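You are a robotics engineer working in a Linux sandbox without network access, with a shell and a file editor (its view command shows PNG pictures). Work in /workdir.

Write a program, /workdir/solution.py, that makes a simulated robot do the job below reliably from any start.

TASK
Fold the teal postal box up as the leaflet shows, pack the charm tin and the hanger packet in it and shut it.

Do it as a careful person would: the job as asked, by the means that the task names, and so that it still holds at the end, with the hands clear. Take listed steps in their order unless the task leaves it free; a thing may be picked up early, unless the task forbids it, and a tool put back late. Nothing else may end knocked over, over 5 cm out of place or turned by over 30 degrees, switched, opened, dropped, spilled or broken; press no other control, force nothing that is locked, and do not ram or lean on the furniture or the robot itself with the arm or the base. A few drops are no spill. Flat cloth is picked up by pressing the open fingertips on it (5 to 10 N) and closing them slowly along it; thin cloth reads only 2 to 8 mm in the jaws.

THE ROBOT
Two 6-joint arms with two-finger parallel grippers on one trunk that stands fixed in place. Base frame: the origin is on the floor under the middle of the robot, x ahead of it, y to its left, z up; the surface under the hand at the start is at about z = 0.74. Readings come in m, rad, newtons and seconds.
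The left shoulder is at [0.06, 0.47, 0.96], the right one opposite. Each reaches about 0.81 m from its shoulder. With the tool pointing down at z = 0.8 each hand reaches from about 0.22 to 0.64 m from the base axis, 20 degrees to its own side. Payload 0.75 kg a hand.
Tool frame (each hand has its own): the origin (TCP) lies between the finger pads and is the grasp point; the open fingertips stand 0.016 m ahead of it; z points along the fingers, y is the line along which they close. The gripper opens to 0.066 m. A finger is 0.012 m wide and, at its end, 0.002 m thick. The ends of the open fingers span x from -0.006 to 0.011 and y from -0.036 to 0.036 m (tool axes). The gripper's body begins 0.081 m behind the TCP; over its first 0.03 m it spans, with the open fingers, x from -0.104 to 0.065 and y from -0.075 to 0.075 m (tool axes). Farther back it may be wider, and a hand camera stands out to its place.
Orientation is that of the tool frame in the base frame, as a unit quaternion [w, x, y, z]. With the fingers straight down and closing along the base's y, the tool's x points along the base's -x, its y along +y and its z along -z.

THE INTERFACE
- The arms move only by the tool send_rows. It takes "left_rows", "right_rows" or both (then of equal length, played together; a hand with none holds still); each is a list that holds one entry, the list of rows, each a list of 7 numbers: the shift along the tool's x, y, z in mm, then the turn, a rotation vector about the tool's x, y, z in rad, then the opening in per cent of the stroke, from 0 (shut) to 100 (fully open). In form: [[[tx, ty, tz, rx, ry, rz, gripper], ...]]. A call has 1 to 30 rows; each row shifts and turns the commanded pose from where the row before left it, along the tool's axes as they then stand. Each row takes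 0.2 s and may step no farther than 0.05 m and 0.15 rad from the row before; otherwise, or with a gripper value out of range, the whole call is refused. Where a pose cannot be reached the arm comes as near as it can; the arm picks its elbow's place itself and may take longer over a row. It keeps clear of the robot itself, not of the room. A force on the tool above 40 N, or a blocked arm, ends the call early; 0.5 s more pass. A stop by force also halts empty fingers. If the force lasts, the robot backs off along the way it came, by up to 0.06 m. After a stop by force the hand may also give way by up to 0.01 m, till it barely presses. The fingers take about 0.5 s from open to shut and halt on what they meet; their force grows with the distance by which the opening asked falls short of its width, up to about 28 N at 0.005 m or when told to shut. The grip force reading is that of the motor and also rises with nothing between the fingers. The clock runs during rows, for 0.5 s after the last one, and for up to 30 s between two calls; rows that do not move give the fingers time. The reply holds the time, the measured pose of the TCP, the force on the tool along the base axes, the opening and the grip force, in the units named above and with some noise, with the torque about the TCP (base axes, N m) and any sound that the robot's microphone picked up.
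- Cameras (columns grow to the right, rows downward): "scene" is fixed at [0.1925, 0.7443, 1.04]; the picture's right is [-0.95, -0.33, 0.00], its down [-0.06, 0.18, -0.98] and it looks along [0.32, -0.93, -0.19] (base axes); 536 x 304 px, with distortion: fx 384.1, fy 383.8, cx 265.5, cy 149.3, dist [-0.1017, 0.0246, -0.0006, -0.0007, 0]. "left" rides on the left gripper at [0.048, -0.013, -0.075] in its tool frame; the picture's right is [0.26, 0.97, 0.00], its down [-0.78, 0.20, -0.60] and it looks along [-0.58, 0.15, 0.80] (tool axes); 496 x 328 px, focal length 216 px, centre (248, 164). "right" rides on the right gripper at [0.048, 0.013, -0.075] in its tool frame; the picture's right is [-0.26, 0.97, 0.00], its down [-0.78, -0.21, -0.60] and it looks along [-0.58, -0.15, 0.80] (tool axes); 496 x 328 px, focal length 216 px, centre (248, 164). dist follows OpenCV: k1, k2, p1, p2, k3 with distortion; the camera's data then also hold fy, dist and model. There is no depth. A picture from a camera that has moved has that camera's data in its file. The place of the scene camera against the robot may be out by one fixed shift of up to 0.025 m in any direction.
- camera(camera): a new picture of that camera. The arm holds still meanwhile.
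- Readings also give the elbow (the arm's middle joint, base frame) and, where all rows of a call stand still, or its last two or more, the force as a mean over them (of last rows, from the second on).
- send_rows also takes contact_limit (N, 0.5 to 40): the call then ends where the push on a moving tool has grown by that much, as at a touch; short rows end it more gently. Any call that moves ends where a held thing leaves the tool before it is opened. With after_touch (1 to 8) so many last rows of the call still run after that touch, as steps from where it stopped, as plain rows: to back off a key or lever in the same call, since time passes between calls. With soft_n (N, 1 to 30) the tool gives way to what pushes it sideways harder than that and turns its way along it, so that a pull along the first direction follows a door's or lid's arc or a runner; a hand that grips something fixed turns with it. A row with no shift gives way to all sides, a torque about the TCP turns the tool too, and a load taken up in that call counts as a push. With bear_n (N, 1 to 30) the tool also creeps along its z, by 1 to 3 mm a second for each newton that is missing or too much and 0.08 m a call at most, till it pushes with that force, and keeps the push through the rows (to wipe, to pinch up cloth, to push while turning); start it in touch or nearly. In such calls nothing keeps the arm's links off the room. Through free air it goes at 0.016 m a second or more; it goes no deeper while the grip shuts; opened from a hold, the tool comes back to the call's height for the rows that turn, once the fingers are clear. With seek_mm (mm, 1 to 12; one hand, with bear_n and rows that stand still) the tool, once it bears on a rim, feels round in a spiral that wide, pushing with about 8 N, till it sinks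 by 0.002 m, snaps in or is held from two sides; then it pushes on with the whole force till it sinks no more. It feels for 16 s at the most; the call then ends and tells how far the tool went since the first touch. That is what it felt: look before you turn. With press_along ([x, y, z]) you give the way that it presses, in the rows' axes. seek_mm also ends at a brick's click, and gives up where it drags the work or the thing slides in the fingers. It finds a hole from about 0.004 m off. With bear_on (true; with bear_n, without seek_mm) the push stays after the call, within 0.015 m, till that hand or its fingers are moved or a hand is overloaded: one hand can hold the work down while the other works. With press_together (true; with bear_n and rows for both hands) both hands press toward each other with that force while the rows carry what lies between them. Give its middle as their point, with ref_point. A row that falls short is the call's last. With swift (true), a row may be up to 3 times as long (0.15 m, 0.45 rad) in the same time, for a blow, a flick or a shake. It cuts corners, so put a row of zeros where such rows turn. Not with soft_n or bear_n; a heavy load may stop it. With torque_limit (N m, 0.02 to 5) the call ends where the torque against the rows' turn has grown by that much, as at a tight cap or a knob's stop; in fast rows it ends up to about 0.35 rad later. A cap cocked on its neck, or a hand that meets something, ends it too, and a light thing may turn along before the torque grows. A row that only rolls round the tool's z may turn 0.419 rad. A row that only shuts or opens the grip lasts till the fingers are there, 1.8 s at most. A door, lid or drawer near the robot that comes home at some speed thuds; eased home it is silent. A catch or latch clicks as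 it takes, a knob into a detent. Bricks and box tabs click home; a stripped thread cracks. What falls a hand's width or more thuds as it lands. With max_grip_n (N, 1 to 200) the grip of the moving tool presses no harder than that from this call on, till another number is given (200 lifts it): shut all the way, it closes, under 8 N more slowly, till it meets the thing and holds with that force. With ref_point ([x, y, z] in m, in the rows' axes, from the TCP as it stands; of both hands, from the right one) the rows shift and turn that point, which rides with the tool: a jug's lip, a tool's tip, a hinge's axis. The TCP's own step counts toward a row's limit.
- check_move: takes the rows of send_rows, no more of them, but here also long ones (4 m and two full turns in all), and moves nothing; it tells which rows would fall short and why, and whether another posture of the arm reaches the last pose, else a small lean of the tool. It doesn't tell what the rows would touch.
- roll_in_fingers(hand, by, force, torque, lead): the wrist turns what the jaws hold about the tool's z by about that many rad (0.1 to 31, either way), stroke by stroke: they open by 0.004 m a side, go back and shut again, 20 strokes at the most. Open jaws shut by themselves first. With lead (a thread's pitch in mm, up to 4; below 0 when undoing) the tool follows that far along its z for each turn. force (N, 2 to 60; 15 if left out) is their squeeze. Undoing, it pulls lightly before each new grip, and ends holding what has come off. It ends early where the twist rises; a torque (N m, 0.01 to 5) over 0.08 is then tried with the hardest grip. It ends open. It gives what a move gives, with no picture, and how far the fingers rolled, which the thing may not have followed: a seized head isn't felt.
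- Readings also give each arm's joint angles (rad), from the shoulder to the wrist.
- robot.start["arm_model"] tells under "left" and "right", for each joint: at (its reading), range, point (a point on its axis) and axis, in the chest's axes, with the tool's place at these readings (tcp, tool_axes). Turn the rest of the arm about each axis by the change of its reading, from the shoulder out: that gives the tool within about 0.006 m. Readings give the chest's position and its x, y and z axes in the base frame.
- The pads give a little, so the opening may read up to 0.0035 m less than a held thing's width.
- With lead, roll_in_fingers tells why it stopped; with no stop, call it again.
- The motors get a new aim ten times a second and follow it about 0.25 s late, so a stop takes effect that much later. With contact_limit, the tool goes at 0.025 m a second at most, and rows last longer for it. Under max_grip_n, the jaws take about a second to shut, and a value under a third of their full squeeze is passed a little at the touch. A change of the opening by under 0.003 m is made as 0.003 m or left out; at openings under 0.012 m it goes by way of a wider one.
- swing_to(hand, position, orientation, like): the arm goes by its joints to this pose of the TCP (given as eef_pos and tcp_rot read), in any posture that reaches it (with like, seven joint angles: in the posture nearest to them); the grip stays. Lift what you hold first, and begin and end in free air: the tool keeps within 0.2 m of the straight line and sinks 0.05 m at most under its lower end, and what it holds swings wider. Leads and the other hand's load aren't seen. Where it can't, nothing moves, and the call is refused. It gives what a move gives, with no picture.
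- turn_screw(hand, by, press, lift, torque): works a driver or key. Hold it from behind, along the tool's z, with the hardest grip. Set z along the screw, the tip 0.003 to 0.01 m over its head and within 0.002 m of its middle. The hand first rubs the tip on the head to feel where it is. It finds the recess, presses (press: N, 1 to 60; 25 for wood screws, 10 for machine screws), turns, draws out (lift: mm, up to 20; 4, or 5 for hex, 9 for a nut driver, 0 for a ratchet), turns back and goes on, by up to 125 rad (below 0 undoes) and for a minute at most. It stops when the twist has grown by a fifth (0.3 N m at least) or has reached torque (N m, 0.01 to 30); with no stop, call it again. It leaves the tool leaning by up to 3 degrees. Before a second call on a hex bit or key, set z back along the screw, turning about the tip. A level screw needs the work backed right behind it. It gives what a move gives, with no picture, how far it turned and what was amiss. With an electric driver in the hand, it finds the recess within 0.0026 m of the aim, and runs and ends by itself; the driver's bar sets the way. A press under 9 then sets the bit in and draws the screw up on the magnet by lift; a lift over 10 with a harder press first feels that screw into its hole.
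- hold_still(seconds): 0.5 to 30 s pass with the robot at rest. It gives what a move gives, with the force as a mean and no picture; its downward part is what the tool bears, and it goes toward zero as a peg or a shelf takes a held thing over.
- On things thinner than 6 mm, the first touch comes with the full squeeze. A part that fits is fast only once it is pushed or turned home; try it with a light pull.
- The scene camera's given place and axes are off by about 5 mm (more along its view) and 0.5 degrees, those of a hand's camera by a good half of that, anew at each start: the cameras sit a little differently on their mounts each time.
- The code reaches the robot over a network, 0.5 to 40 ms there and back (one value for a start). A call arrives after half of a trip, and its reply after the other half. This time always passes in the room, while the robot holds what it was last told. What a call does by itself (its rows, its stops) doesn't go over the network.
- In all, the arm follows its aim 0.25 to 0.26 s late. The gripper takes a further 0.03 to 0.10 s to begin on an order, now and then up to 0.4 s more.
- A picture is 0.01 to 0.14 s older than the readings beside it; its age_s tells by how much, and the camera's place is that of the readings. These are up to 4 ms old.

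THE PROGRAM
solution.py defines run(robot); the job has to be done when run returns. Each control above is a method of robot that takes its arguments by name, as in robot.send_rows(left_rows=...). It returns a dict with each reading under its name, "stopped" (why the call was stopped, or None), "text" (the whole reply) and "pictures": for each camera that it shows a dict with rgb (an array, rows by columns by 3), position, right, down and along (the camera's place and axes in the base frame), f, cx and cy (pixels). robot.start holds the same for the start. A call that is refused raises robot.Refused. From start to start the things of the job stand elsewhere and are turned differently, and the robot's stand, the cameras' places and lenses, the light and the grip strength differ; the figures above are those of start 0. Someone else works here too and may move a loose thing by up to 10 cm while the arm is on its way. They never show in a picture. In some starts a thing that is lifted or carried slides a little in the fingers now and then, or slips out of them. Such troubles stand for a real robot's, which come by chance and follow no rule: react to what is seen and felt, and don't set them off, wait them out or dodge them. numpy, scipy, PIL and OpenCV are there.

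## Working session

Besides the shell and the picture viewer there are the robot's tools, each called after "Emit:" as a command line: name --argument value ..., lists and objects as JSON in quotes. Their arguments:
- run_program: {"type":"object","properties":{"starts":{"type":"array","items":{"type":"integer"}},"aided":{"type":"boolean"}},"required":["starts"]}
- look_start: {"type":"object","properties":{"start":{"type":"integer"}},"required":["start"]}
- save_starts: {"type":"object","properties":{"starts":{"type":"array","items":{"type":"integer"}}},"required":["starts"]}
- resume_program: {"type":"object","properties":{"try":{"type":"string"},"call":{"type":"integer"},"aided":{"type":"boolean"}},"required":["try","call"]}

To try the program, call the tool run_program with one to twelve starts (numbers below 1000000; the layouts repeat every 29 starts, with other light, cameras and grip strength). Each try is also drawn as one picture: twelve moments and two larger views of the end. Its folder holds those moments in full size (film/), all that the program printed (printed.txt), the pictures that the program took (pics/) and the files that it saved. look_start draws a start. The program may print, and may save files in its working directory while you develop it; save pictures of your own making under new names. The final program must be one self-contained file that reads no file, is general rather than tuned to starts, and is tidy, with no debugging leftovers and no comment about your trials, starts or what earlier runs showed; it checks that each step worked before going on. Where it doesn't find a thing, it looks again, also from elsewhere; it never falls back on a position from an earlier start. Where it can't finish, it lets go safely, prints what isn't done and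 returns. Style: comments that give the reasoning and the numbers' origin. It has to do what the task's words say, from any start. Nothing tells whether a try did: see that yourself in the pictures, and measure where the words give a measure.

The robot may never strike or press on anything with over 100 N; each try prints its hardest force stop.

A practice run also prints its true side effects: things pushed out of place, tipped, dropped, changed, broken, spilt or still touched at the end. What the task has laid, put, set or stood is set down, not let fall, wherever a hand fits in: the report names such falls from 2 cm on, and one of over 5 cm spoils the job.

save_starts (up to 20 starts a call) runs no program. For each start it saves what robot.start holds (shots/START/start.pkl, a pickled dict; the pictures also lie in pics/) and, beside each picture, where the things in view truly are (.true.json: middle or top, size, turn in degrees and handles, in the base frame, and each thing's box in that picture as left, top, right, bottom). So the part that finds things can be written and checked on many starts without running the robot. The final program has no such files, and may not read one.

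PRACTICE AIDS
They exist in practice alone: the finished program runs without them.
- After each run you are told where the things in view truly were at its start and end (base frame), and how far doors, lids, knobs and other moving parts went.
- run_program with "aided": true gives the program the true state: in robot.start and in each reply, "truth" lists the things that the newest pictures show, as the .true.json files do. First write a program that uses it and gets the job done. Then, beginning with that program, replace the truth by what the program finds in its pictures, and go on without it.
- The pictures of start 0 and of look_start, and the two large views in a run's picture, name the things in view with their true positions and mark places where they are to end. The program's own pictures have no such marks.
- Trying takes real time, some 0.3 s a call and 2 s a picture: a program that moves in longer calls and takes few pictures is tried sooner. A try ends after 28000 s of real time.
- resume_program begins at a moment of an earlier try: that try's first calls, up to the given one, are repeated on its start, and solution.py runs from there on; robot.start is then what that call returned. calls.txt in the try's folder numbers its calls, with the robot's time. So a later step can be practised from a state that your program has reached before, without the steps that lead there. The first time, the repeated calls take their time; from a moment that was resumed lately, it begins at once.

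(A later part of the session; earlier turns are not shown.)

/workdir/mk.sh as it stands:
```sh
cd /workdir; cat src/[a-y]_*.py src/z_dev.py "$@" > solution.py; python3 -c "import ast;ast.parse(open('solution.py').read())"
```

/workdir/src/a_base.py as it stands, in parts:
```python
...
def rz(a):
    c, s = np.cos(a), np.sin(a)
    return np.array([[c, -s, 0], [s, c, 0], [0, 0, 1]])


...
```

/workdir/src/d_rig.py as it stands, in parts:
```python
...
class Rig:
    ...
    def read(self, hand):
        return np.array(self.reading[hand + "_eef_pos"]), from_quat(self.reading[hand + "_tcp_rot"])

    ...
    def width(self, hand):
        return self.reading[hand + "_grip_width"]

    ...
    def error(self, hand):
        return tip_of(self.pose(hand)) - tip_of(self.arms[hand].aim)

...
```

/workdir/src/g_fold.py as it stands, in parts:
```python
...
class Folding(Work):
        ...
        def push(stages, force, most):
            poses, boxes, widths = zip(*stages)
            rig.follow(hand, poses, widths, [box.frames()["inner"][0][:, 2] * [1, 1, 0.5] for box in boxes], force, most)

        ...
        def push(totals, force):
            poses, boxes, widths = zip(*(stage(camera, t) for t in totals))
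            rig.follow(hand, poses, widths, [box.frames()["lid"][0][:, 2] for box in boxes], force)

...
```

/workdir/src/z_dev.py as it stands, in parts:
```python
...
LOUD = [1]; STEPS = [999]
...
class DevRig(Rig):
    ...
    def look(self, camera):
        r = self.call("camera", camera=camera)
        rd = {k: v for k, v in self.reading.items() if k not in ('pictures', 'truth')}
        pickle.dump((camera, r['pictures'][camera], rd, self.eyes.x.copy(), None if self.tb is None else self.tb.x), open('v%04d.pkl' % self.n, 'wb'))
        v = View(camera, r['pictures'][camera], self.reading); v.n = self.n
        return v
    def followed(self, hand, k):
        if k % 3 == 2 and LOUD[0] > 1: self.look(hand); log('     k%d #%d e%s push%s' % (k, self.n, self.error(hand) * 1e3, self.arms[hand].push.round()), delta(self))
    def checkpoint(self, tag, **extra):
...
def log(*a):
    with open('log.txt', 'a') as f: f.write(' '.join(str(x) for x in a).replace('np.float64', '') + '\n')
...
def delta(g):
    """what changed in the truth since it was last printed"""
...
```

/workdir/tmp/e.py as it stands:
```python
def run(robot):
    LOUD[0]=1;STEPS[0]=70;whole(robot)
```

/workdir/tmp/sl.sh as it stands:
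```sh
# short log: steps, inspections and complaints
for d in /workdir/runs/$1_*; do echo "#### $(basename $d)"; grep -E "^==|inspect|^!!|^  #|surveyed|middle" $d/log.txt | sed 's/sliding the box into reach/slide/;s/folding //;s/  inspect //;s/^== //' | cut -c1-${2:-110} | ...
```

```bash
cd /workdir; sh tmp/sl.sh 084 170 | cut -c1-230
```

```text
#### 084_start0

surveyed (0.4585 -0.0338 106.3)  0.87 | true (0.4570 -0.0300 107.0)  [9, 8, 9, 9, 9, 9, 9, 10, 8, 8, 7, 7, 7, 7, 8, 8, 8, 9, 7, 9, 7, 8, 8, 8, 8]
middle 0.0 flip -1
the lid #49
slide #49
moving the hanger packet aside #49 -> #71 (0.457 -0.030 107)  | m0.87 [ 1.  -4.2] -0.9  -> #100 (0.369 0.016 165)  | m0.89 [ 1.5 -3.3] -0.5 
slide #100 -> #122 (0.351 0.005 179)  | m0.91 [ 1.1 -3.7] -0.4  -> #146 (0.348 0.012 179) lid=12  | m0.91 [ 1.7 -3.6] -0.3 
a side #146 -> #180 (0.346 0.008 179) bearR=1 sideL=95 fearL=-38 bearL=-41  | m0.83 [ 1.6 -2.8] -0.6 
a side #180
slide #180 -> #193 (0.416 0.005 -180)  | m0.88 [ 1.4 -5.3] -0.4  -> #230 (0.419 0.001 179) sideR=95 fearR=-42 bearR=-42  | m0.78 [ 2.1 -4.7] -0.1 
an ear #230
slide #230
moving the hanger packet aside #230 -> #253  | m0.78 [ 2.5 -4.9] -0.1  -> #268 (0.383 0.004 -179)  | m0.78 [ 1.9 -3.6] -0.9  -> #293 (0.380 -0.001 -180) sideL=89 fearL=89  | m0.79 [ 1.7 -3.8] -0.1 
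an ear #293 -> #318 (0.377 -0.007 -180) sideR=89 fearR=90  | m0.83 [ 1.4 -4.3] -0.0 
an ear #318 -> #342 (0.375 -0.004 -179) bearL=88  | m0.83 [ 1.9 -4.2] -0.8 
an ear #342 -> #368 (0.370 0.001 -178) sideR=88 bearR=86  | m0.86 [ 2.  -3.9] -0.1 
the front wall #368 -> #396 (0.364 -0.008 -177) front=51 top=1 inner=1  | m0.84 [ 2.  -4.3] -0.7 
the inner wall #396
  #455 ['heard: click, click'] -> #465 (0.362 -0.011 -177) front=89 top=80 inner=99 sideR=91 sideL=91  | m0.89 [ 2.2 -3.7] -1.0 
a wing #465
slide #465 -> #480 (0.355 0.062 -180)  | m0.90 [ 3.1 -3.9] -0.1 bearL~93 -> #526 (0.352 0.068 -179) wingL=103  | m0.88 [ 2.6 -4.3] -0.4 top~75 sideL~96 bearL~93 wingL~108
a wing #526
slide #526 -> #540 (0.391 0.063 -179)  | m0.85 [ 2.9 -4.4] -0.9 top~73 sideL~96 bearL~93 wingL~109
!! a wing: a panel doesn't give way -> #569 (0.398 0.082 177) wingR=51  | m0.84 [ 2.7 -4.4] -0.3 top~66 wingL~109
a wing #569
slide #569 -> #583 (0.393 0.066 -179)  | m0.85 [ 3.2 -3.9] -0.9 top~65 sideL~96 bearL~94 wingL~109 -> #628 (0.392 0.069 -179) wingR=103  | m0.81 [ 2.4 -4.4] -0.4 top~64 sideL~96 bearL~95 wingL~110
the flap #628 -> #679 (0.386 0.073 -176) flap=66  | m0.78 [ 3.2 -5.3] -0.5 top~60 flap~71 wingL~110
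the back wall #679 -> #712 (0.382 0.078 -176) back=20 lid=24  | m0.81 [ 4.  -4.3] -0.8 top~59 lid~29 sideL~98 wingL~108
packing the charm tin #712 -> #735  | m0.82 [ 3.7 -4.5] -0.8 top~58 back~15 lid~30 sideL~97 wingL~107
packing the hanger packet #735 -> #759  | m0.83 [ 3.6 -4.4] -0.7 top~57 back~14 lid~32 sideL~97 wingL~107
the lid shut #759
moving the charm tin aside #759 -> #782  | m0.83 [ 3.6 -4.5] -0.8 top~56 back~14 lid~31 sideL~97
moving the hanger packet aside #782 -> #805  | m0.80 [ 3.5 -4.7] -0.8 top~56 lid~30 sideL~97 wingL~107 -> #853 (0.389 0.088 -174) top=95 inner=84 back=87 lid=95 flap=84 bearR=89 bearL=89  | m0.85 [ 1.6 -3.6] -0.8 front~94 top~50 i
!! DONE
#### 084_start16

surveyed (0.4354 -0.0356 340.8)  0.91 | true (0.4290 -0.0330 -19.0)  [9, 9, 9, 9, 9, 9, 9, 9, 9, 9, 7, 8, 8, 7, 7, 9, 9, 9, 9, 9, 9, 9, 8, 9, 9]
middle 0.0 flip 1
the lid #49
slide #49
moving the charm tin aside #49 -> #71 (0.429 -0.033 -19)  | m0.95 [ 5.9 -2.5] -0.3  -> #95 (0.340 0.005 -2)  | m0.92 [ 5.6 -1.9] -0.1  -> #120 (0.336 -0.002 -2) lid=14  | m0.93 [ 6.2 -2.4] -0.3 
a side #120 -> #154 (0.335 0.001 -1) sideR=95 fearR=-38 bearR=-42  | m0.84 [ 5.7 -2.4] -0.2 
a side #154
slide #154 -> #168 (0.411 0.002 0)  | m0.87 [ 6.7 -2.8] -0.3  -> #205 (0.413 0.005 1) sideL=95 fearL=-43 bearL=-43  | m0.77 [ 6.7 -2.5] -0.7 
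an ear #205
slide #205 -> #220 (0.379 0.003 0)  | m0.78 [ 6.9 -2.2] 0.1  -> #244 (0.375 0.008 0) sideR=89 fearR=88  | m0.80 [ 6.2 -1.8] -0.5 
an ear #244 -> #270 (0.369 0.012 0) sideL=88 fearL=90  | m0.85 [ 6.8 -2. ] -0.6 
an ear #270 -> #294 (0.366 0.008 -1) bearR=89  | m0.87 [ 6.9 -2.5] 0.1 
an ear #294 -> #320 (0.359 0.003 0) sideL=90 bearL=90  | m0.89 [ 6.4 -1.9] -0.6 
the front wall #320 -> #348 (0.354 0.011 0) front=51 top=1 inner=1  | m0.86 [ 6.4 -1.6] -0.3 
the inner wall #348
  #395 ['stopped in row 1 (right hand): the held thing left the tool; the commanded pose is now the measured one']
!! the inner wall: stopped in row 1 (right hand): the held thing left the tool; the commanded pose is now the measured one -> #405 (0.352 -0.094 0) front=52 top=57 inner=35 lid=15 sideR=91 sideL=92  | m0.83 [ 7.  -1.3] 0.3 
the inner wall #405
slide #405 -> #422 (0.373 -0.001 1) front=46  | m0.89 [ 6.6 -2.1] -0.4 
!! the inner wall: a panel doesn't give way -> #461 (0.369 0.014 1) front=52 fearL=92  | m0.91 [ 7.  -2.1] 0.1 
the inner wall #461
!! the inner wall: a panel doesn't give way
  #497 ['stopped in row 4 (right hand): the held thing left the tool; the commanded pose is now the measured one'] -> #508 (0.367 -0.118 1) inner=56 fearL=90  | m0.81 [ 6.4 -1.5] -0.4 inner~41
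the inner wall #508
slide #508 -> #521 (0.369 -0.001 1)  | m0.86 [ 6.8 -0.7] 0.1 inner~41
  #560 ['stopped in row 1 (right hand): the held thing left the tool; the commanded pose is now the measured one']
!! the inner wall: stopped in row 1 (right hand): the held thing left the tool; the commanded pose is now the measured one -> #571 (0.369 -0.104 7) front=42 top=24 inner=68  | m0.81 [ 7.1 -1.6] 0.0 front~36 top~55 inner~42 sideR~9
!! UNFINISHED the inner wall
#### 084_start22

surveyed (0.4136 -0.0653 245.5)  0.92 | true (0.4140 -0.0640 -114.0)  [9, 9, 9, 9, 9, 9, 9, 9, 9, 8, 9, 9, 9, 8, 7, 9, 9, 9, 9, 9, 8, 8, 8, 8, 8]
middle 0.0 flip -1
the lid #49
slide #49
moving the charm tin aside #49 -> #71 (0.414 -0.064 -114)  | m0.93 [-1.  -1.5] -0.4 
moving the hanger packet aside #71
!! moving the hanger packet aside: the hanger packet isn't in the fingers -> #86  | m0.93 [-1.1 -1.3] -0.4 
moving the hanger packet aside #86 -> #107  | m0.92 [-0.7 -1.4] -0.3  -> #136 (0.342 -0.006 -175)  | m0.94 [-1.2 -1.5] 0.4 
slide #136 -> #159 (0.345 0.001 180)  | m0.94 [-0.9 -1.1] -0.1  -> #182 (0.342 0.009 -180) lid=14  | m0.91 [-1.3 -1.2] 0.3 
a side #182 -> #219 (0.340 0.007 -180) bearR=1 sideL=95 fearL=-38 bearL=-42  | m0.85 [-0.8 -1.9] -0.1 
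a side #219
slide #219 -> #234 (0.418 0.002 180)  | m0.88 [ 0.3 -1.7] -0.3  -> #270 (0.422 -0.001 179) sideR=95 fearR=-43 bearR=-43  | m0.78 [-0.2 -2.2] 0.1 
an ear #270
slide #270 -> #286 (0.385 0.002 -179)  | m0.79 [-0.3 -1.6] -0.6  -> #311 (0.381 -0.003 -179) sideL=89 fearL=82  | m0.81 [-0.2 -1.7] -0.5 
an ear #311 -> #338 (0.377 -0.008 -179) sideR=88 fearR=85  | m0.84 [-0.4 -1.2] -0.4 
an ear #338 -> #363 (0.374 -0.004 -179) bearL=89  | m0.85 [-0.9 -1.4] -0.2 
an ear #363 -> #388 (0.370 0.002 -178) sideR=90 bearR=89  | m0.88 [-0.7 -1.5] -0.5 
the front wall #388 -> #417 (0.365 -0.007 -178) front=51 top=1 inner=1 fearR=90 sideL=88 fearL=88  | m0.88 [-0.3 -1.5] -0.6 sideR~94 fearR~83 fearL~83
the inner wall #417
!! the inner wall: the inner wall doesn't come up to the front wall -> #528 (0.359 -0.021 -177) front=52 top=36 inner=66 sideR=92 sideL=92 fearL=92  | m0.91 [-0.8 -2.5] 0.1 fearR~83 fearL~83
the inner wall #528
!! the inner wall: the inner wall doesn't come up to the front wall -> #570 (0.356 -0.035 -177) top=37  | m0.87 [-1.  -2.3] 0.1 fearR~83 fearL~83
the inner wall #570
slide #570 -> #585 (0.379 0.004 180)  | m0.87 [ 0.4 -2.3] -0.4 fearR~83 fearL~83
!! the inner wall: the inner wall doesn't come up to the front wall -> #627 (0.375 -0.013 -180) top=39 inner=65 fearR=92  | m0.91 [-0.5 -1.9] -0.1 inner~71 fearR~83 fearL~83
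the inner wall #627
!! the inner wall: the inner wall doesn't come up to the front wall -> #673 (0.371 0.111 -180) front=48 top=37 inner=59 fearR=89  | m0.84 [ 0.2 -1.4] -0.0 top~57 inner~40 fearR~83 fearL~83
!! UNFINISHED the inner wall
#### 084_start7

surveyed (0.3695 -0.0013 222.5)  0.94 | true (0.3670 -0.0030 -138.0)  [9, 9, 10, 9, 9, 9, 10, 9, 9, 8, 10, 9, 9, 10, 10, 9, 8, 9, 9, 8, 9, 7, 8, 9, 8]
middle 0.0 flip -1
the lid #49
slide #49
moving the hanger packet aside #49 -> #69 (0.367 -0.003 -138)  | m0.94 [2.2 2.2] 0.5  -> #95 (0.355 -0.011 -172)  | m0.95 [2.8 2.2] 0.4 
slide #95 -> #119 (0.343 -0.003 180)  | m0.95 [2.6 2.4] -0.1  -> #146 (0.340 0.004 180) lid=12  | m0.94 [2.3 1.9] -0.0 
a side #146 -> #182 (0.336 0.000 179) sideR=1 bearR=1 sideL=95 fearL=-39 bearL=-41  | m0.91 [2.7 2.1] 0.7 
a side #182
slide #182 -> #195 (0.416 -0.001 180)  | m0.89 [2.3 2.7] -0.0  -> #231 (0.421 -0.004 179) sideR=95 fearR=-42 bearR=-42  | m0.86 [2.9 2.8] 0.5 bearL~-36
an ear #231
slide #231 -> #246 (0.382 0.000 180)  | m0.84 [3.4 2.3] -0.0 bearL~-37 -> #269 (0.380 -0.004 179) sideL=90 fearL=89  | m0.83 [2.9 2.3] 0.7 bearL~-36
an ear #269 -> #296 (0.377 -0.009 -180) sideR=90 fearR=90  | m0.87 [2.3 2.6] 0.3 bearL~-37
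an ear #296 -> #320 (0.374 -0.005 180) bearL=88  | m0.89 [3.3 2.5] 0.1 
an ear #320 -> #345 (0.370 0.000 180) bearR=88  | m0.89 [2.6 2.5] 0.2 
the front wall #345 -> #375 (0.365 -0.007 -180) front=51 top=1 inner=1  | m0.93 [2.8 1.8] 0.2 
the inner wall #375
  #416 ['stopped in row 1 (left hand): the held thing left the tool; the commanded pose is now the measured one']
!! the inner wall: stopped in row 1 (left hand): the held thing left the tool; the commanded pose is now the measured one -> #427 (0.364 0.007 180) top=58 inner=42 lid=14 fearR=89 sideL=91  | m0.93 [2.6 0.9] -0.0 flap~6
the inner wall #427
!! the inner wall: a panel doesn't give way -> #470 (0.359 -0.006 180) front=52 top=45 inner=54 sideR=92 fearR=92 sideL=92  | m0.92 [2.6 1.4] -0.2 top~60 inner~41 flap~7
the inner wall #470
  #492 ['stopped in row 1 (left hand): the held thing left the tool; the commanded pose is now the measured one']
!! the inner wall: stopped in row 1 (left hand): the held thing left the tool; the commanded pose is now the measured one -> #503 (0.357 0.099 179) front=41 lid=12 fearR=90  | m0.86 [1.9 0.7] 0.1 top~59 inner~42 flap~7
the inner wall #503
slide #503 -> #516 (0.376 -0.003 180)  | m0.93 [3.1 2. ] -0.0 top~59 inner~42 flap~8
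!! the inner wall: the inner wall doesn't come up to the front wall -> #560 (0.377 -0.019 180) front=52 top=41 inner=58 fearR=92 fearL=92  | m0.93 [3.3 1.1] 0.0 flap~7
!! UNFINISHED the inner wall
```

```bash
cd /workdir; for s in 0 16 22 7; do echo "## $s"; awk '/== folding the inner wall/{f=1} /== folding a wing/{f=0} f' runs/084_start$s/log.txt | cut -c1-140 | head -32; done; cat tmp/rd.py
```

```text
## 0
== folding the inner wall #396
  chose ((0, 32), 35, 0, 180) 0.008
eased  #430 F [ -2.8 -45.6  28.4] e[-2.7  1.7  0.1] F[ 1 -1  0] 
driven #445 F [ -3.9 -49.   10.2] e[-3.9  2.6 -0.8] F[ 0 -7  1] 
tabs0 -9 w15.0#446 F [ -3.8 -48.9  11.6] e[-3.8  2.  -1.4] F[ 0 -2  2] 
tabs0 -5 w13.8#448 F [ -3.1 -50.1  11.6] e[-3.1  0.8 -1.4] F[ 1  0 -2] 
tabs0 0 w14.3#449 F [ -2.9 -50.2  11. ] e[-2.9  0.7 -2. ] F[ 0 -1 -8] 
tabs0 4 w14.7#450 F [ -3.  -49.8  10.7] e[-3.   1.1 -2.3] F[ 0 -1 -7] 
tabs0 8 w9.9#451 F [ -3.2 -52.8   9.3] e[-3.2 -1.9 -3.7] F[ 1  2 -8] 
tabs0 11 w11.0#452 F [ -2.2 -52.3   8.8] e[-2.2 -1.4 -4.2] F[ 0  0 -6] 
tabs0 -5 w8.5#453 F [ -2.9 -53.1   8.5] e[-2.9 -2.2 -4.5] F[1 0 1] 
tabs0 0 w8.5#454 F [ -2.2 -53.6   7.9] e[-2.2 -2.7 -5.1] F[  0   0 -12] 
  #455 ['heard: click, click']
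tabs2 4 w8.7#455 F [ -2.2 -53.8   7.7] e[-2.2 -2.9 -5.3] F[  0   1 -12] 
tabs2 8 w9.7#456 F [ -2.4 -54.    7.5] e[-2.4 -3.1 -5.5] F[  1   1 -12] 
tabs2 11 w11.5#457 F [ -2.5 -54.6   7.1] e[-2.5 -3.7 -5.9] F[  1   2 -12] 
tabs2 0 w30.4#459 F [ -2.3 -52.1  10. ] e[-2.3 -1.2 -3. ] F[1 0 2] 
  inspect #465 (0.362 -0.011 -177) front=89 top=80 inner=99 sideR=91 sideL=91  | m0.89 [ 2.2 -3.7] -1.0 
## 16
== folding the inner wall #348
  chose ((0, 32), 35, 0, 180) 0.006
eased  #381 F [ -3.2 -49.   31. ] e[-3.2 -1.6  2.8] F[  7   9 -10] 
  #395 ['stopped in row 1 (right hand): the held thing left the tool; the commanded pose is now the measured one']
!! folding the inner wall: stopped in row 1 (right hand): the held thing left the tool; the commanded pose is now the measured one
  second look (0.3596 -0.0954 360.4) front=52 top=57 inner=35 lid=15 sideR=95 fearR=88 bearR=91 sideL=92 fearL=89 bearL=90 0.86
  inspect #405 (0.352 -0.094 0) front=52 top=57 inner=35 lid=15 sideR=91 sideL=92  | m0.83 [ 7.  -1.3] 0.3 
== folding the inner wall #405
== sliding the box into reach #405
  chose (('sideR', (100, 0, 0)), -25, 'right', -1) 0.020
  inspect #422 (0.373 -0.001 1) front=46  | m0.89 [ 6.6 -2.1] -0.4 
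  chose ((0, 32), 35, 15, 45) 0.006
!! folding the inner wall: a panel doesn't give way
  inspect #461 (0.369 0.014 1) front=52 fearL=92  | m0.91 [ 7.  -2.1] 0.1 
== folding the inner wall #461
  chose ((0, 32), 35, 15, 45) 0.006
!! folding the inner wall: a panel doesn't give way
  #497 ['stopped in row 4 (right hand): the held thing left the tool; the commanded pose is now the measured one']
  second look (0.3737 -0.1196 360.8) front=52 top=58 inner=40 lid=14 sideR=97 fearR=88 bearR=89 sideL=92 fearL=89 bearL=92 0.83
  inspect #508 (0.367 -0.118 1) inner=56 fearL=90  | m0.81 [ 6.4 -1.5] -0.4 inner~41
== folding the inner wall #508
== sliding the box into reach #508
  chose (('sideR', (100, 0, 0)), -25, 'right', -1) 0.020
  hanger packet #521 0.63 [ 360. -327.] 168 err [ 4. 41.] 169 z0.748
  inspect #521 (0.369 -0.001 1)  | m0.86 [ 6.8 -0.7] 0.1 inner~41
  chose ((0, 32), 35, 0, 180) 0.004
driven #553 F [  1.8 -47.8  16. ] e[1.8 3.8 5.1] F[-1 -3 -4] 
eased  #555 F [ -1.1 -48.3  25.8] e[-1.1 -0.9 -2.5] F[ 0 -1  3] 
  #560 ['stopped in row 1 (right hand): the held thing left the tool; the commanded pose is now the measured one']
!! folding the inner wall: stopped in row 1 (right hand): the held thing left the tool; the commanded pose is now the measured one
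  second look (0.3763 -0.1058 367.1) front=40 top=55 inner=40 lid=15 sideR=97 fearR=88 bearR=90 sideL=92 fearL=89 bearL=90 0.88
  inspect #571 (0.369 -0.104 7) front=42 top=24 inner=68  | m0.81 [ 7.1 -1.6] 0.0 front~36 top~55 inner~42 sideR~97
## 22
== folding the inner wall #417
  chose ((0, 32), 35, 0, 180) 0.007
eased  #451 F [ -2.1 -47.9  29.9] e[-2.1 -0.5  1.6] F[ 4  5 -6] 
driven #472 F [ -3.1 -48.3  14.3] e[-3.1  3.4  3.3] F[ 2 -1 -4] 
eased  #474 F [ -1.3 -49.3  30. ] e[-1.3 -1.9  1.7] F[ 4  7 -7] 
driven #499 F [  0.6 -41.8  25.6] e[ 0.6  9.9 14.6] F[  2   1 -13] 
eased  #501 F [ -1.4 -49.   29. ] e[-1.5 -1.6  0.7] F[ 3  5 -5] 
driven #510 F [  1.  -54.2  12.8] e[ 1.  -2.5  1.8] F[ 2  5 -5] 
tabs0 -9 w32.3#511 F [  0.8 -53.8  13. ] e[ 0.8 -2.9  0. ] F[ 2  3 -3] 
tabs0 -5 w32.5#513 F [ -1.4 -52.6  13.8] e[-1.4 -1.7  0.8] F[ 3  4 -7] 
tabs0 0 w32.3#514 F [ -1.7 -56.    9.7] e[-1.7 -5.1 -3.3] F[  3   4 -10] 
tabs0 4 w32.3#515 F [ -2.3 -56.7   8.6] e[-2.3 -5.8 -4.4] F[  3   5 -10] 
tabs0 8 w32.0#516 F [ -2.4 -56.3   8. ] e[-2.4 -5.4 -5. ] F[ 2  4 -8] 
tabs0 11 w32.0#517 F [ -2.7 -56.4   7.6] e[-2.7 -5.5 -5.4] F[ 3  4 -8] 
!! folding the inner wall: the inner wall doesn't come up to the front wall
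  second look (0.3584 -0.0235 183.1) front=51 top=42 inner=62 lid=13 sideR=96 fearR=83 bearR=90 sideL=96 fearL=83 bearL=91 0.88
  inspect #528 (0.359 -0.021 -177) front=52 top=36 inner=66 sideR=92 sideL=92 fearL=92  | m0.91 [-0.8 -2.5] 0.1 fearR~83 fearL~83
== folding the inner wall #528
  chose ((0, 32), 35, 0, 180) 0.006
driven #555 F [  1.1 -50.5  14.9] e[1.1 1.2 3.8] F[ 1  2 -5] 
tabs0 -9 w32.0#556 F [  0.6 -50.7  16.1] e[0.6 0.2 3.1] F[ 2  3 -5] 
tabs0 -5 w32.5#558 F [ -2.1 -52.2  13.9] e[-2.1 -1.3  0.9] F[ 3  4 -7] 
tabs0 0 w32.5#559 F [ -2.3 -55.   11. ] e[-2.3 -4.1 -2. ] F[  3   5 -12] 
tabs0 4 w32.3#560 F [ -2.3 -56.7   9.7] e[-2.3 -5.8 -3.3] F[  3   6 -11] 
tabs0 8 w31.8#561 F [ -2.3 -57.8   8.5] e[-2.3 -6.9 -4.5] F[  4   7 -10] 
tabs0 11 w31.2#562 F [ -1.6 -58.4   7.8] e[-1.6 -7.5 -5.2] F[ 3  7 -9] 
!! folding the inner wall: the inner wall doesn't come up to the front wall
  inspect #570 (0.356 -0.035 -177) top=37  | m0.87 [-1.  -2.3] 0.1 fearR~83 fearL~83
== folding the inner wall #570
== sliding the box into reach #570
  chose (('sideR', (100, 0, 0)), 0, 'left', -1) 0.022
  inspect #585 (0.379 0.004 180)  | m0.87 [ 0.4 -2.3] -0.4 fearR~83 fearL~83
## 7
== folding the inner wall #375
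  chose ((0, 32), 35, 0, 180) 0.008
eased  #408 F [ -0.1 -45.3  28.6] e[-0.1  2.1  0.4] F[-2 -3  2] 
  #416 ['stopped in row 1 (left hand): the held thing left the tool; the commanded pose is now the measured one']
!! folding the inner wall: stopped in row 1 (left hand): the held thing left the tool; the commanded pose is now the measured one
  second look (0.3665 0.0081 180.0) front=51 top=63 inner=40 lid=12 flap=7 sideR=94 fearR=89 bearR=89 sideL=93 fearL=90 bearL=89 0.92
  inspect #427 (0.364 0.007 180) top=58 inner=42 lid=14 fearR=89 sideL=91  | m0.93 [2.6 0.9] -0.0 flap~6
== folding the inner wall #427
  chose ((0, 32), 35, 0, 180) 0.006
!! folding the inner wall: a panel doesn't give way
  charm tin #470 0.76 [547.5 259.5] 0 err [-0.5 -5.5] 93 z0.748
  inspect #470 (0.359 -0.006 180) front=52 top=45 inner=54 sideR=92 fearR=92 sideL=92  | m0.92 [2.6 1.4] -0.2 top~60 inner~41 flap~7
== folding the inner wall #470
  chose ((0, 32), 35, 0, 180) 0.008
  #492 ['stopped in row 1 (left hand): the held thing left the tool; the commanded pose is now the measured one']
!! folding the inner wall: stopped in row 1 (left hand): the held thing left the tool; the commanded pose is now the measured one
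  second look (0.3596 0.0995 179.0) front=38 top=60 inner=41 lid=10 flap=9 sideR=95 fearR=89 bearR=89 sideL=96 fearL=90 bearL=89 0.87
  inspect #503 (0.357 0.099 179) front=41 lid=12 fearR=90  | m0.86 [1.9 0.7] 0.1 top~59 inner~42 flap~7
== folding the inner wall #503
== sliding the box into reach #503
  chose (('sideR', (100, 0, 0)), 0, 'left', -1) 0.023
  inspect #516 (0.376 -0.003 180)  | m0.93 [3.1 2. ] -0.0 top~59 inner~42 flap~8
  chose ((0, 32), 35, 0, 180) 0.009
driven #542 F [  2.6 -50.2  13. ] e[2.6 1.5 2.2] F[-2 -2  0] 
tabs0 -9 w32.6#543 F [  1.3 -50.3  14.5] e[1.3 0.6 1.5] F[ 0  0 -1] 
tabs0 -5 w32.3#545 F [  0.8 -52.3  13.2] e[ 0.8 -1.4  0.2] F[ 1  1 -4] 
tabs0 0 w32.1#546 F [  0.5 -55.4   9.3] e[ 0.5 -4.5 -3.7] F[ 0  2 -8] 
tabs0 4 w31.8#547 F [  0.6 -57.3   7.5] e[ 0.6 -6.4 -5.5] F[ 1  2 -7] 
tabs0 8 w31.4#548 F [  0.7 -58.2   6.6] e[ 0.7 -7.3 -6.4] F[ 1  3 -6] 
tabs0 11 w31.1#549 F [  0.7 -57.5   6.4] e[ 0.7 -6.6 -6.6] F[ 0  2 -5] 
!! folding the inner wall: the inner wall doesn't come up to the front wall
  second look (0.3805 -0.0179 180.0) front=50 top=44 inner=59 lid=10 flap=9 sideR=95 fearR=91 bearR=90 sideL=95 fearL=91 bearL=89 0.92
import pickle,sys,glob
sys.path.insert(0,'/workdir')
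d=glob.glob('/workdir/runs/%03d_*'%int(sys.argv[1]))[0] if sys.argv[1].isdigit() else '/workdir/runs/'+sys.argv[1];a,b=int(sys.argv[2]),int(sys.argv[3])
f=open(d+'/log.pkl','rb')
while 1:
    try: n,r,arms=pickle.load(f)
    except EOFError: break
    if a<=n<=b:
        if len(sys.argv)>4: h=sys.argv[4];print('%d:w%.1f/%.1f g%.0f'%(n,r[h+'_grip_width']*1e3,arms[h]['d']['width']*1e3,r[h+'_grasp_force']),r.get('heard',''),end=' | ')
        else: print(n,' | '.join('%s %s w%.1f g%.0f'%(h[0],r[h+'_force'],r[h+'_grip_width']*1e3,r[h+'_grasp_force']) for h in ('left','right')),r.get('heard',''))
```

```bash
cd /workdir; python3 - <<'E'
p='src/z_dev.py'; s=open(p).read()
s=s.replace("if k % 3 == 2 and LOUD[0] > 1: self.look(hand); log('     k%d #%d e%s push%s' % (k, self.n, self.error(hand) * 1e3, self.arms[hand].push.round()), delta(self))",
"if (k % 3 == 2 and LOUD[0] > 1) or LOUD[0] > 2: self.look(hand); A = rz(self.tb.x[5]); log('     k%d #%d e%s push%s w%.0f/%.0f' % (k, self.n, self.error(hand) @ A * 1e3, (self.arms[hand].push @ A).round(), self.width(hand) * 1e3, self.arms[hand].width * 1e3), delta(self))")
open(p,'w').write(s)
E
printf 'def run(robot):\n    LOUD[0]=3;STEPS[0]=1;whole(robot,"084_start22/ck_417.pkl")\n' > tmp/e.py; sh mk.sh tmp/e.py
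```

```text
(no output)
```

Emit:
resume_program --try "084_start22" --call 417 --aided true

```text
start 22: the program ran to its end; ended at 794 s after 127 calls; force stops 0; side effects: none; picture: runs/085_start22/film.png
truly, at the start (base frame, m): teal postal box middle [0.414, -0.064, 0.741], turned -114.0 degrees; charm tin middle [0.417, 0.157, 0.748], turned 85.0 degrees; teal postal box inside top [0.415, -0.065, 0.743], turned -114.0 degrees; hanger packet middle [0.432, -0.276, 0.748], turned 74.0 degrees; teal postal box right back ear middle [0.441, -0.181, 0.741], turned to 0.0 degrees (shut 90.0, open 0.0); teal postal box right lid wing middle [0.51, -0.202, 0.741], turned to 0.0 degrees (shut 90.0, open 0.0); teal postal box right side middle [0.374, -0.152, 0.741], turned to 0.0 degrees (shut 90.0, open 0.0); teal postal box left front ear middle [0.385, 0.054, 0.741], turned to -0.0 degrees (shut 90.0, open 0.0); teal postal box back wall middle [0.481, -0.094, 0.741], turned to -0.0 degrees (shut 90.0, open 0.0); teal postal box lid middle [0.543, -0.123, 0.741], turned to -0.0 degrees (shut 90.0, open 0.0); teal postal box right front ear middle [0.306, -0.12, 0.741], turned to -0.0 degrees (shut 90.0, open 0.0); teal postal box inner wall middle [0.305, -0.015, 0.741], turned to 0.0 degrees (shut 90.0, open 0.0); teal postal box wall top middle [0.326, -0.024, 0.741], turned to -0.0 degrees (shut 90.0, open 0.0); teal postal box front wall middle [0.347, -0.033, 0.741], turned to -0.0 degrees (shut 90.0, open 0.0); teal postal box left side middle [0.454, 0.024, 0.741], turned to 0.0 degrees (shut 90.0, open 0.0); teal postal box lid flap middle [0.602, -0.149, 0.741], turned to 0.0 degrees (shut 90.0, open 0.0)
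truly, at the end (base frame, m): teal postal box middle [0.357, 0.123, 0.742], turned -178.0 degrees; charm tin middle [0.421, 0.221, 0.748], turned 86.0 degrees; teal postal box inside top [0.358, 0.122, 0.743], turned -178.0 degrees; hanger packet middle [0.381, -0.369, 0.748], turned 59.0 degrees; teal postal box inner wall middle [0.356, 0.18, 0.783], turned to 58.6 degrees (shut 90.0, open 0.0); teal postal box wall top middle [0.355, 0.2, 0.776], turned to 55.9 degrees (shut 90.0, open 0.0); teal postal box right front ear middle [0.305, 0.172, 0.76], turned to 92.5 degrees (shut 90.0, open 0.0); teal postal box right side middle [0.282, 0.121, 0.761], turned to 92.4 degrees (shut 90.0, open 0.0); teal postal box front wall middle [0.356, 0.19, 0.757], turned to 52.4 degrees (shut 90.0, open 0.0); teal postal box lid flap middle [0.363, -0.079, 0.77], turned to 1.0 degrees (shut 90.0, open 0.0); teal postal box left front ear middle [0.407, 0.175, 0.76], turned to 92.4 degrees (shut 90.0, open 0.0); teal postal box right back ear middle [0.306, 0.071, 0.76], turned to 88.8 degrees (shut 90.0, open 0.0); teal postal box right lid wing middle [0.276, -0.022, 0.754], turned to 0.0 degrees (shut 90.0, open 0.0); teal postal box lid middle [0.362, -0.017, 0.754], turned to 14.5 degrees (shut 90.0, open 0.0); teal postal box left side middle [0.433, 0.126, 0.761], turned to 92.4 degrees (shut 90.0, open 0.0); teal postal box left back ear middle [0.412, 0.074, 0.76], turned to 88.6 degrees (shut 90.0, open 0.0)
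truly, parts that move: teal postal box right back ear turns from 90 (shut) to 0 (open) degrees: 0 at the start, -75.5 to 152.8 on the way, 88.8 at the end; teal postal box right lid wing turns from 90 (shut) to 0 (open) degrees: 0 at the start, 0 to 0.1 on the way, 0 at the end; teal postal box right side turns from 90 (shut) to 0 (open) degrees: 0 at the start, 0 to 159.5 on the way, 92.4 at the end; teal postal box left front ear turns from 90 (shut) to 0 (open) degrees: -0 at the start, -67.6 to 150.4 on the way, 92.4 at the end; teal postal box back wall turns from 90 (shut) to 0 (open) degrees: -0 at the start, -2.3 to 5 on the way, -0 at the end; teal postal box lid turns from 90 (shut) to 0 (open) degrees: -0 at the start, -0 to 37 on the way, 14.5 at the end; teal postal box right front ear turns from 90 (shut) to 0 (open) degrees: -0 at the start, -75.6 to 152.3 on the way, 92.5 at the end; teal postal box inner wall turns from 90 (shut) to 0 (open) degrees: 0 at the start, 0 to 103.7 on the way, 58.6 at the end
folding the inner wall: stopped in row 1 (left hand): the held thing left the tool; the commanded pose is now the measured one
UNFINISHED dev limit
```

```bash
cd /workdir; cut -c1-150 runs/085_*/log.txt
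```

```text
== folding the inner wall #417
  chose ((0, 32), 35, 0, 180) 0.007
     k0 #432 e[ 0.5 -0.8  0. ] push[0. 1. 0.] w40/40 (0.363 -0.010 -178) front=52 
     k1 #434 e[ 0.5 -0.5  0.7] push[0. 2. 0.] w40/40 front=70 
     k2 #436 e[0.9 0.5 1.4] push[ 0.  3. -0.] w40/40 front=87 top=3 
     k3 #438 e[1.1 1.  2. ] push[ 0.  4. -1.] w39/40 front=91 top=7 inner=6 fearL=90 
     k4 #440 e[0.9 0.7 3. ] push[ 0.  5. -2.] w39/40 top=16 inner=12 
     k5 #442 e[0.9 0.2 4. ] push[ 0.  5. -3.] w40/40 top=28 
     k6 #444 e[1.2 1.3 4.5] push[ 0.  4. -4.] w43/42 top=42 
     k7 #446 e[1.6 0.8 2.9] push[ 0.  2. -4.] w47/46 top=58 
     k8 #448 e[ 1.4 -0.7  2.1] push[ 0. -0. -3.] w47/47 front=86 top=80 
     k9 #450 e[ 1.4 -0.2  2.6] push[-0. -1. -3.] w47/48 top=89 inner=11 
     k10 #452 e[1.6 0.2 3.3] push[-0. -1. -2.] w47/46 top=96 sideL=90 
     k11 #456 e[1.5 2.  4.9] push[-0. -1. -1.] w44/43 top=98 inner=16 
     k12 #460 e[1.7 2.8 6.6] push[-0. -1. -0.] w38/37 front=87 inner=25 
     k13 #464 e[1.8 4.5 7.1] push[-0. -1. -0.] w33/33 inner=36 
     k14 #468 e[2.  6.5 8. ] push[-0. -1. -0.] w28/27 inner=45 
eased  #471 F [ -1.1 -47.6  30.5] e[-1.2 -0.2  2.2] F[ 3  5 -6] front=73 top=83 inner=32 fearL=89 
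     k0 #473 e[ 0.4 -0.6  4.6] push[-0. -0. -0.] w42/40 inner=35 
     k1 #477 e[-0.2  1.3  6.5] push[-0. -1. -1.] w39/39 front=76 top=77 inner=43 sideR=91 fearR=94 sideL=91 fearL=93 
     k2 #481 e[0.2 2.7 6.9] push[-0. -1. -1.] w39/38 front=80 inner=46 sideR=92 fearR=95 sideL=92 fearL=95 
     k3 #485 e[-0.2  4.7  8.6] push[ 0. -1. -1.] w34/34 front=81 top=76 inner=53 fearR=93 fearL=93 
     k4 #489 e[0.2 5.2 7.6] push[ 0. -2. -1.] w32/31 front=84 top=72 inner=66 fearL=89 
     k5 #492 e[0.5 2.3 3.5] push[ 0. -2. -1.] w28/27 front=87 top=79 inner=78 fearR=90 
     k6 #494 e[0.7 1.6 2.3] push[-0. -2. -0.] w26/25 (0.361 -0.011 -178) top=83 inner=82 
     k7 #498 e[1.2 2.9 2.6] push[-0. -3. -0.] w24/23 
     k8 #502 e[2.9 3.8 3.5] push[-0. -3. -0.] w22/21 
driven #503 F [ -2.8 -47.9  14.4] e[-2.9  3.9  3.5] F[ 2 -2 -4] 
eased  #506 F [ -0.7 -48.7  29.7] e[-0.8 -1.2  1.3] F[ 3  5 -5] (0.359 -0.010 -178) front=67 top=68 inner=54 
     k0 #508 e[-0.1 -1.7  4.8] push[-0. -0. -0.] w42/40 top=66 inner=56 
     k1 #512 e[-0.7 -0.1  7.4] push[-0. -1. -1.] w39/39 front=69 top=59 inner=66 fearR=92 fearL=92 
     k2 #516 e[-1.1  1.1  9.4] push[-0. -1. -0.] w39/38 front=72 top=56 inner=70 fearR=95 fearL=95 
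     k3 #520 e[-0.9  3.8 10.7] push[-0. -0. -0.] w35/34 front=75 top=50 inner=78 
     k4 #524 e[-1.1  5.8 12.4] push[0. 0. 0.] w33/31 front=77 top=42 inner=89 fearR=92 fearL=92 
     k5 #528 e[-1.   6.8 12.6] push[0. 0. 0.] w30/27 front=81 top=37 inner=98 
     k6 #532 e[-0.9  7.3 11.7] push[-0. -0. -0.] w26/25 front=83 top=36 inner=104 
  #533 ['stopped in row 1 (left hand): the held thing left the tool; the commanded pose is now the measured one']
!! folding the inner wall: stopped in row 1 (left hand): the held thing left the tool; the commanded pose is now the measured one
  second look (0.3582 0.1212 181.3) front=44 top=64 inner=59 lid=14 sideR=98 fearR=83 bearR=89 sideL=95 fearL=83 bearL=91 0.85
  inspect #544 (0.357 0.123 -178) front=52 top=56 inner=59  | m0.89 [ 0.5 -1.7] -0.4 fearR~83 fearL~83
== folding the inner wall #544
!! UNFINISHED dev limit
```

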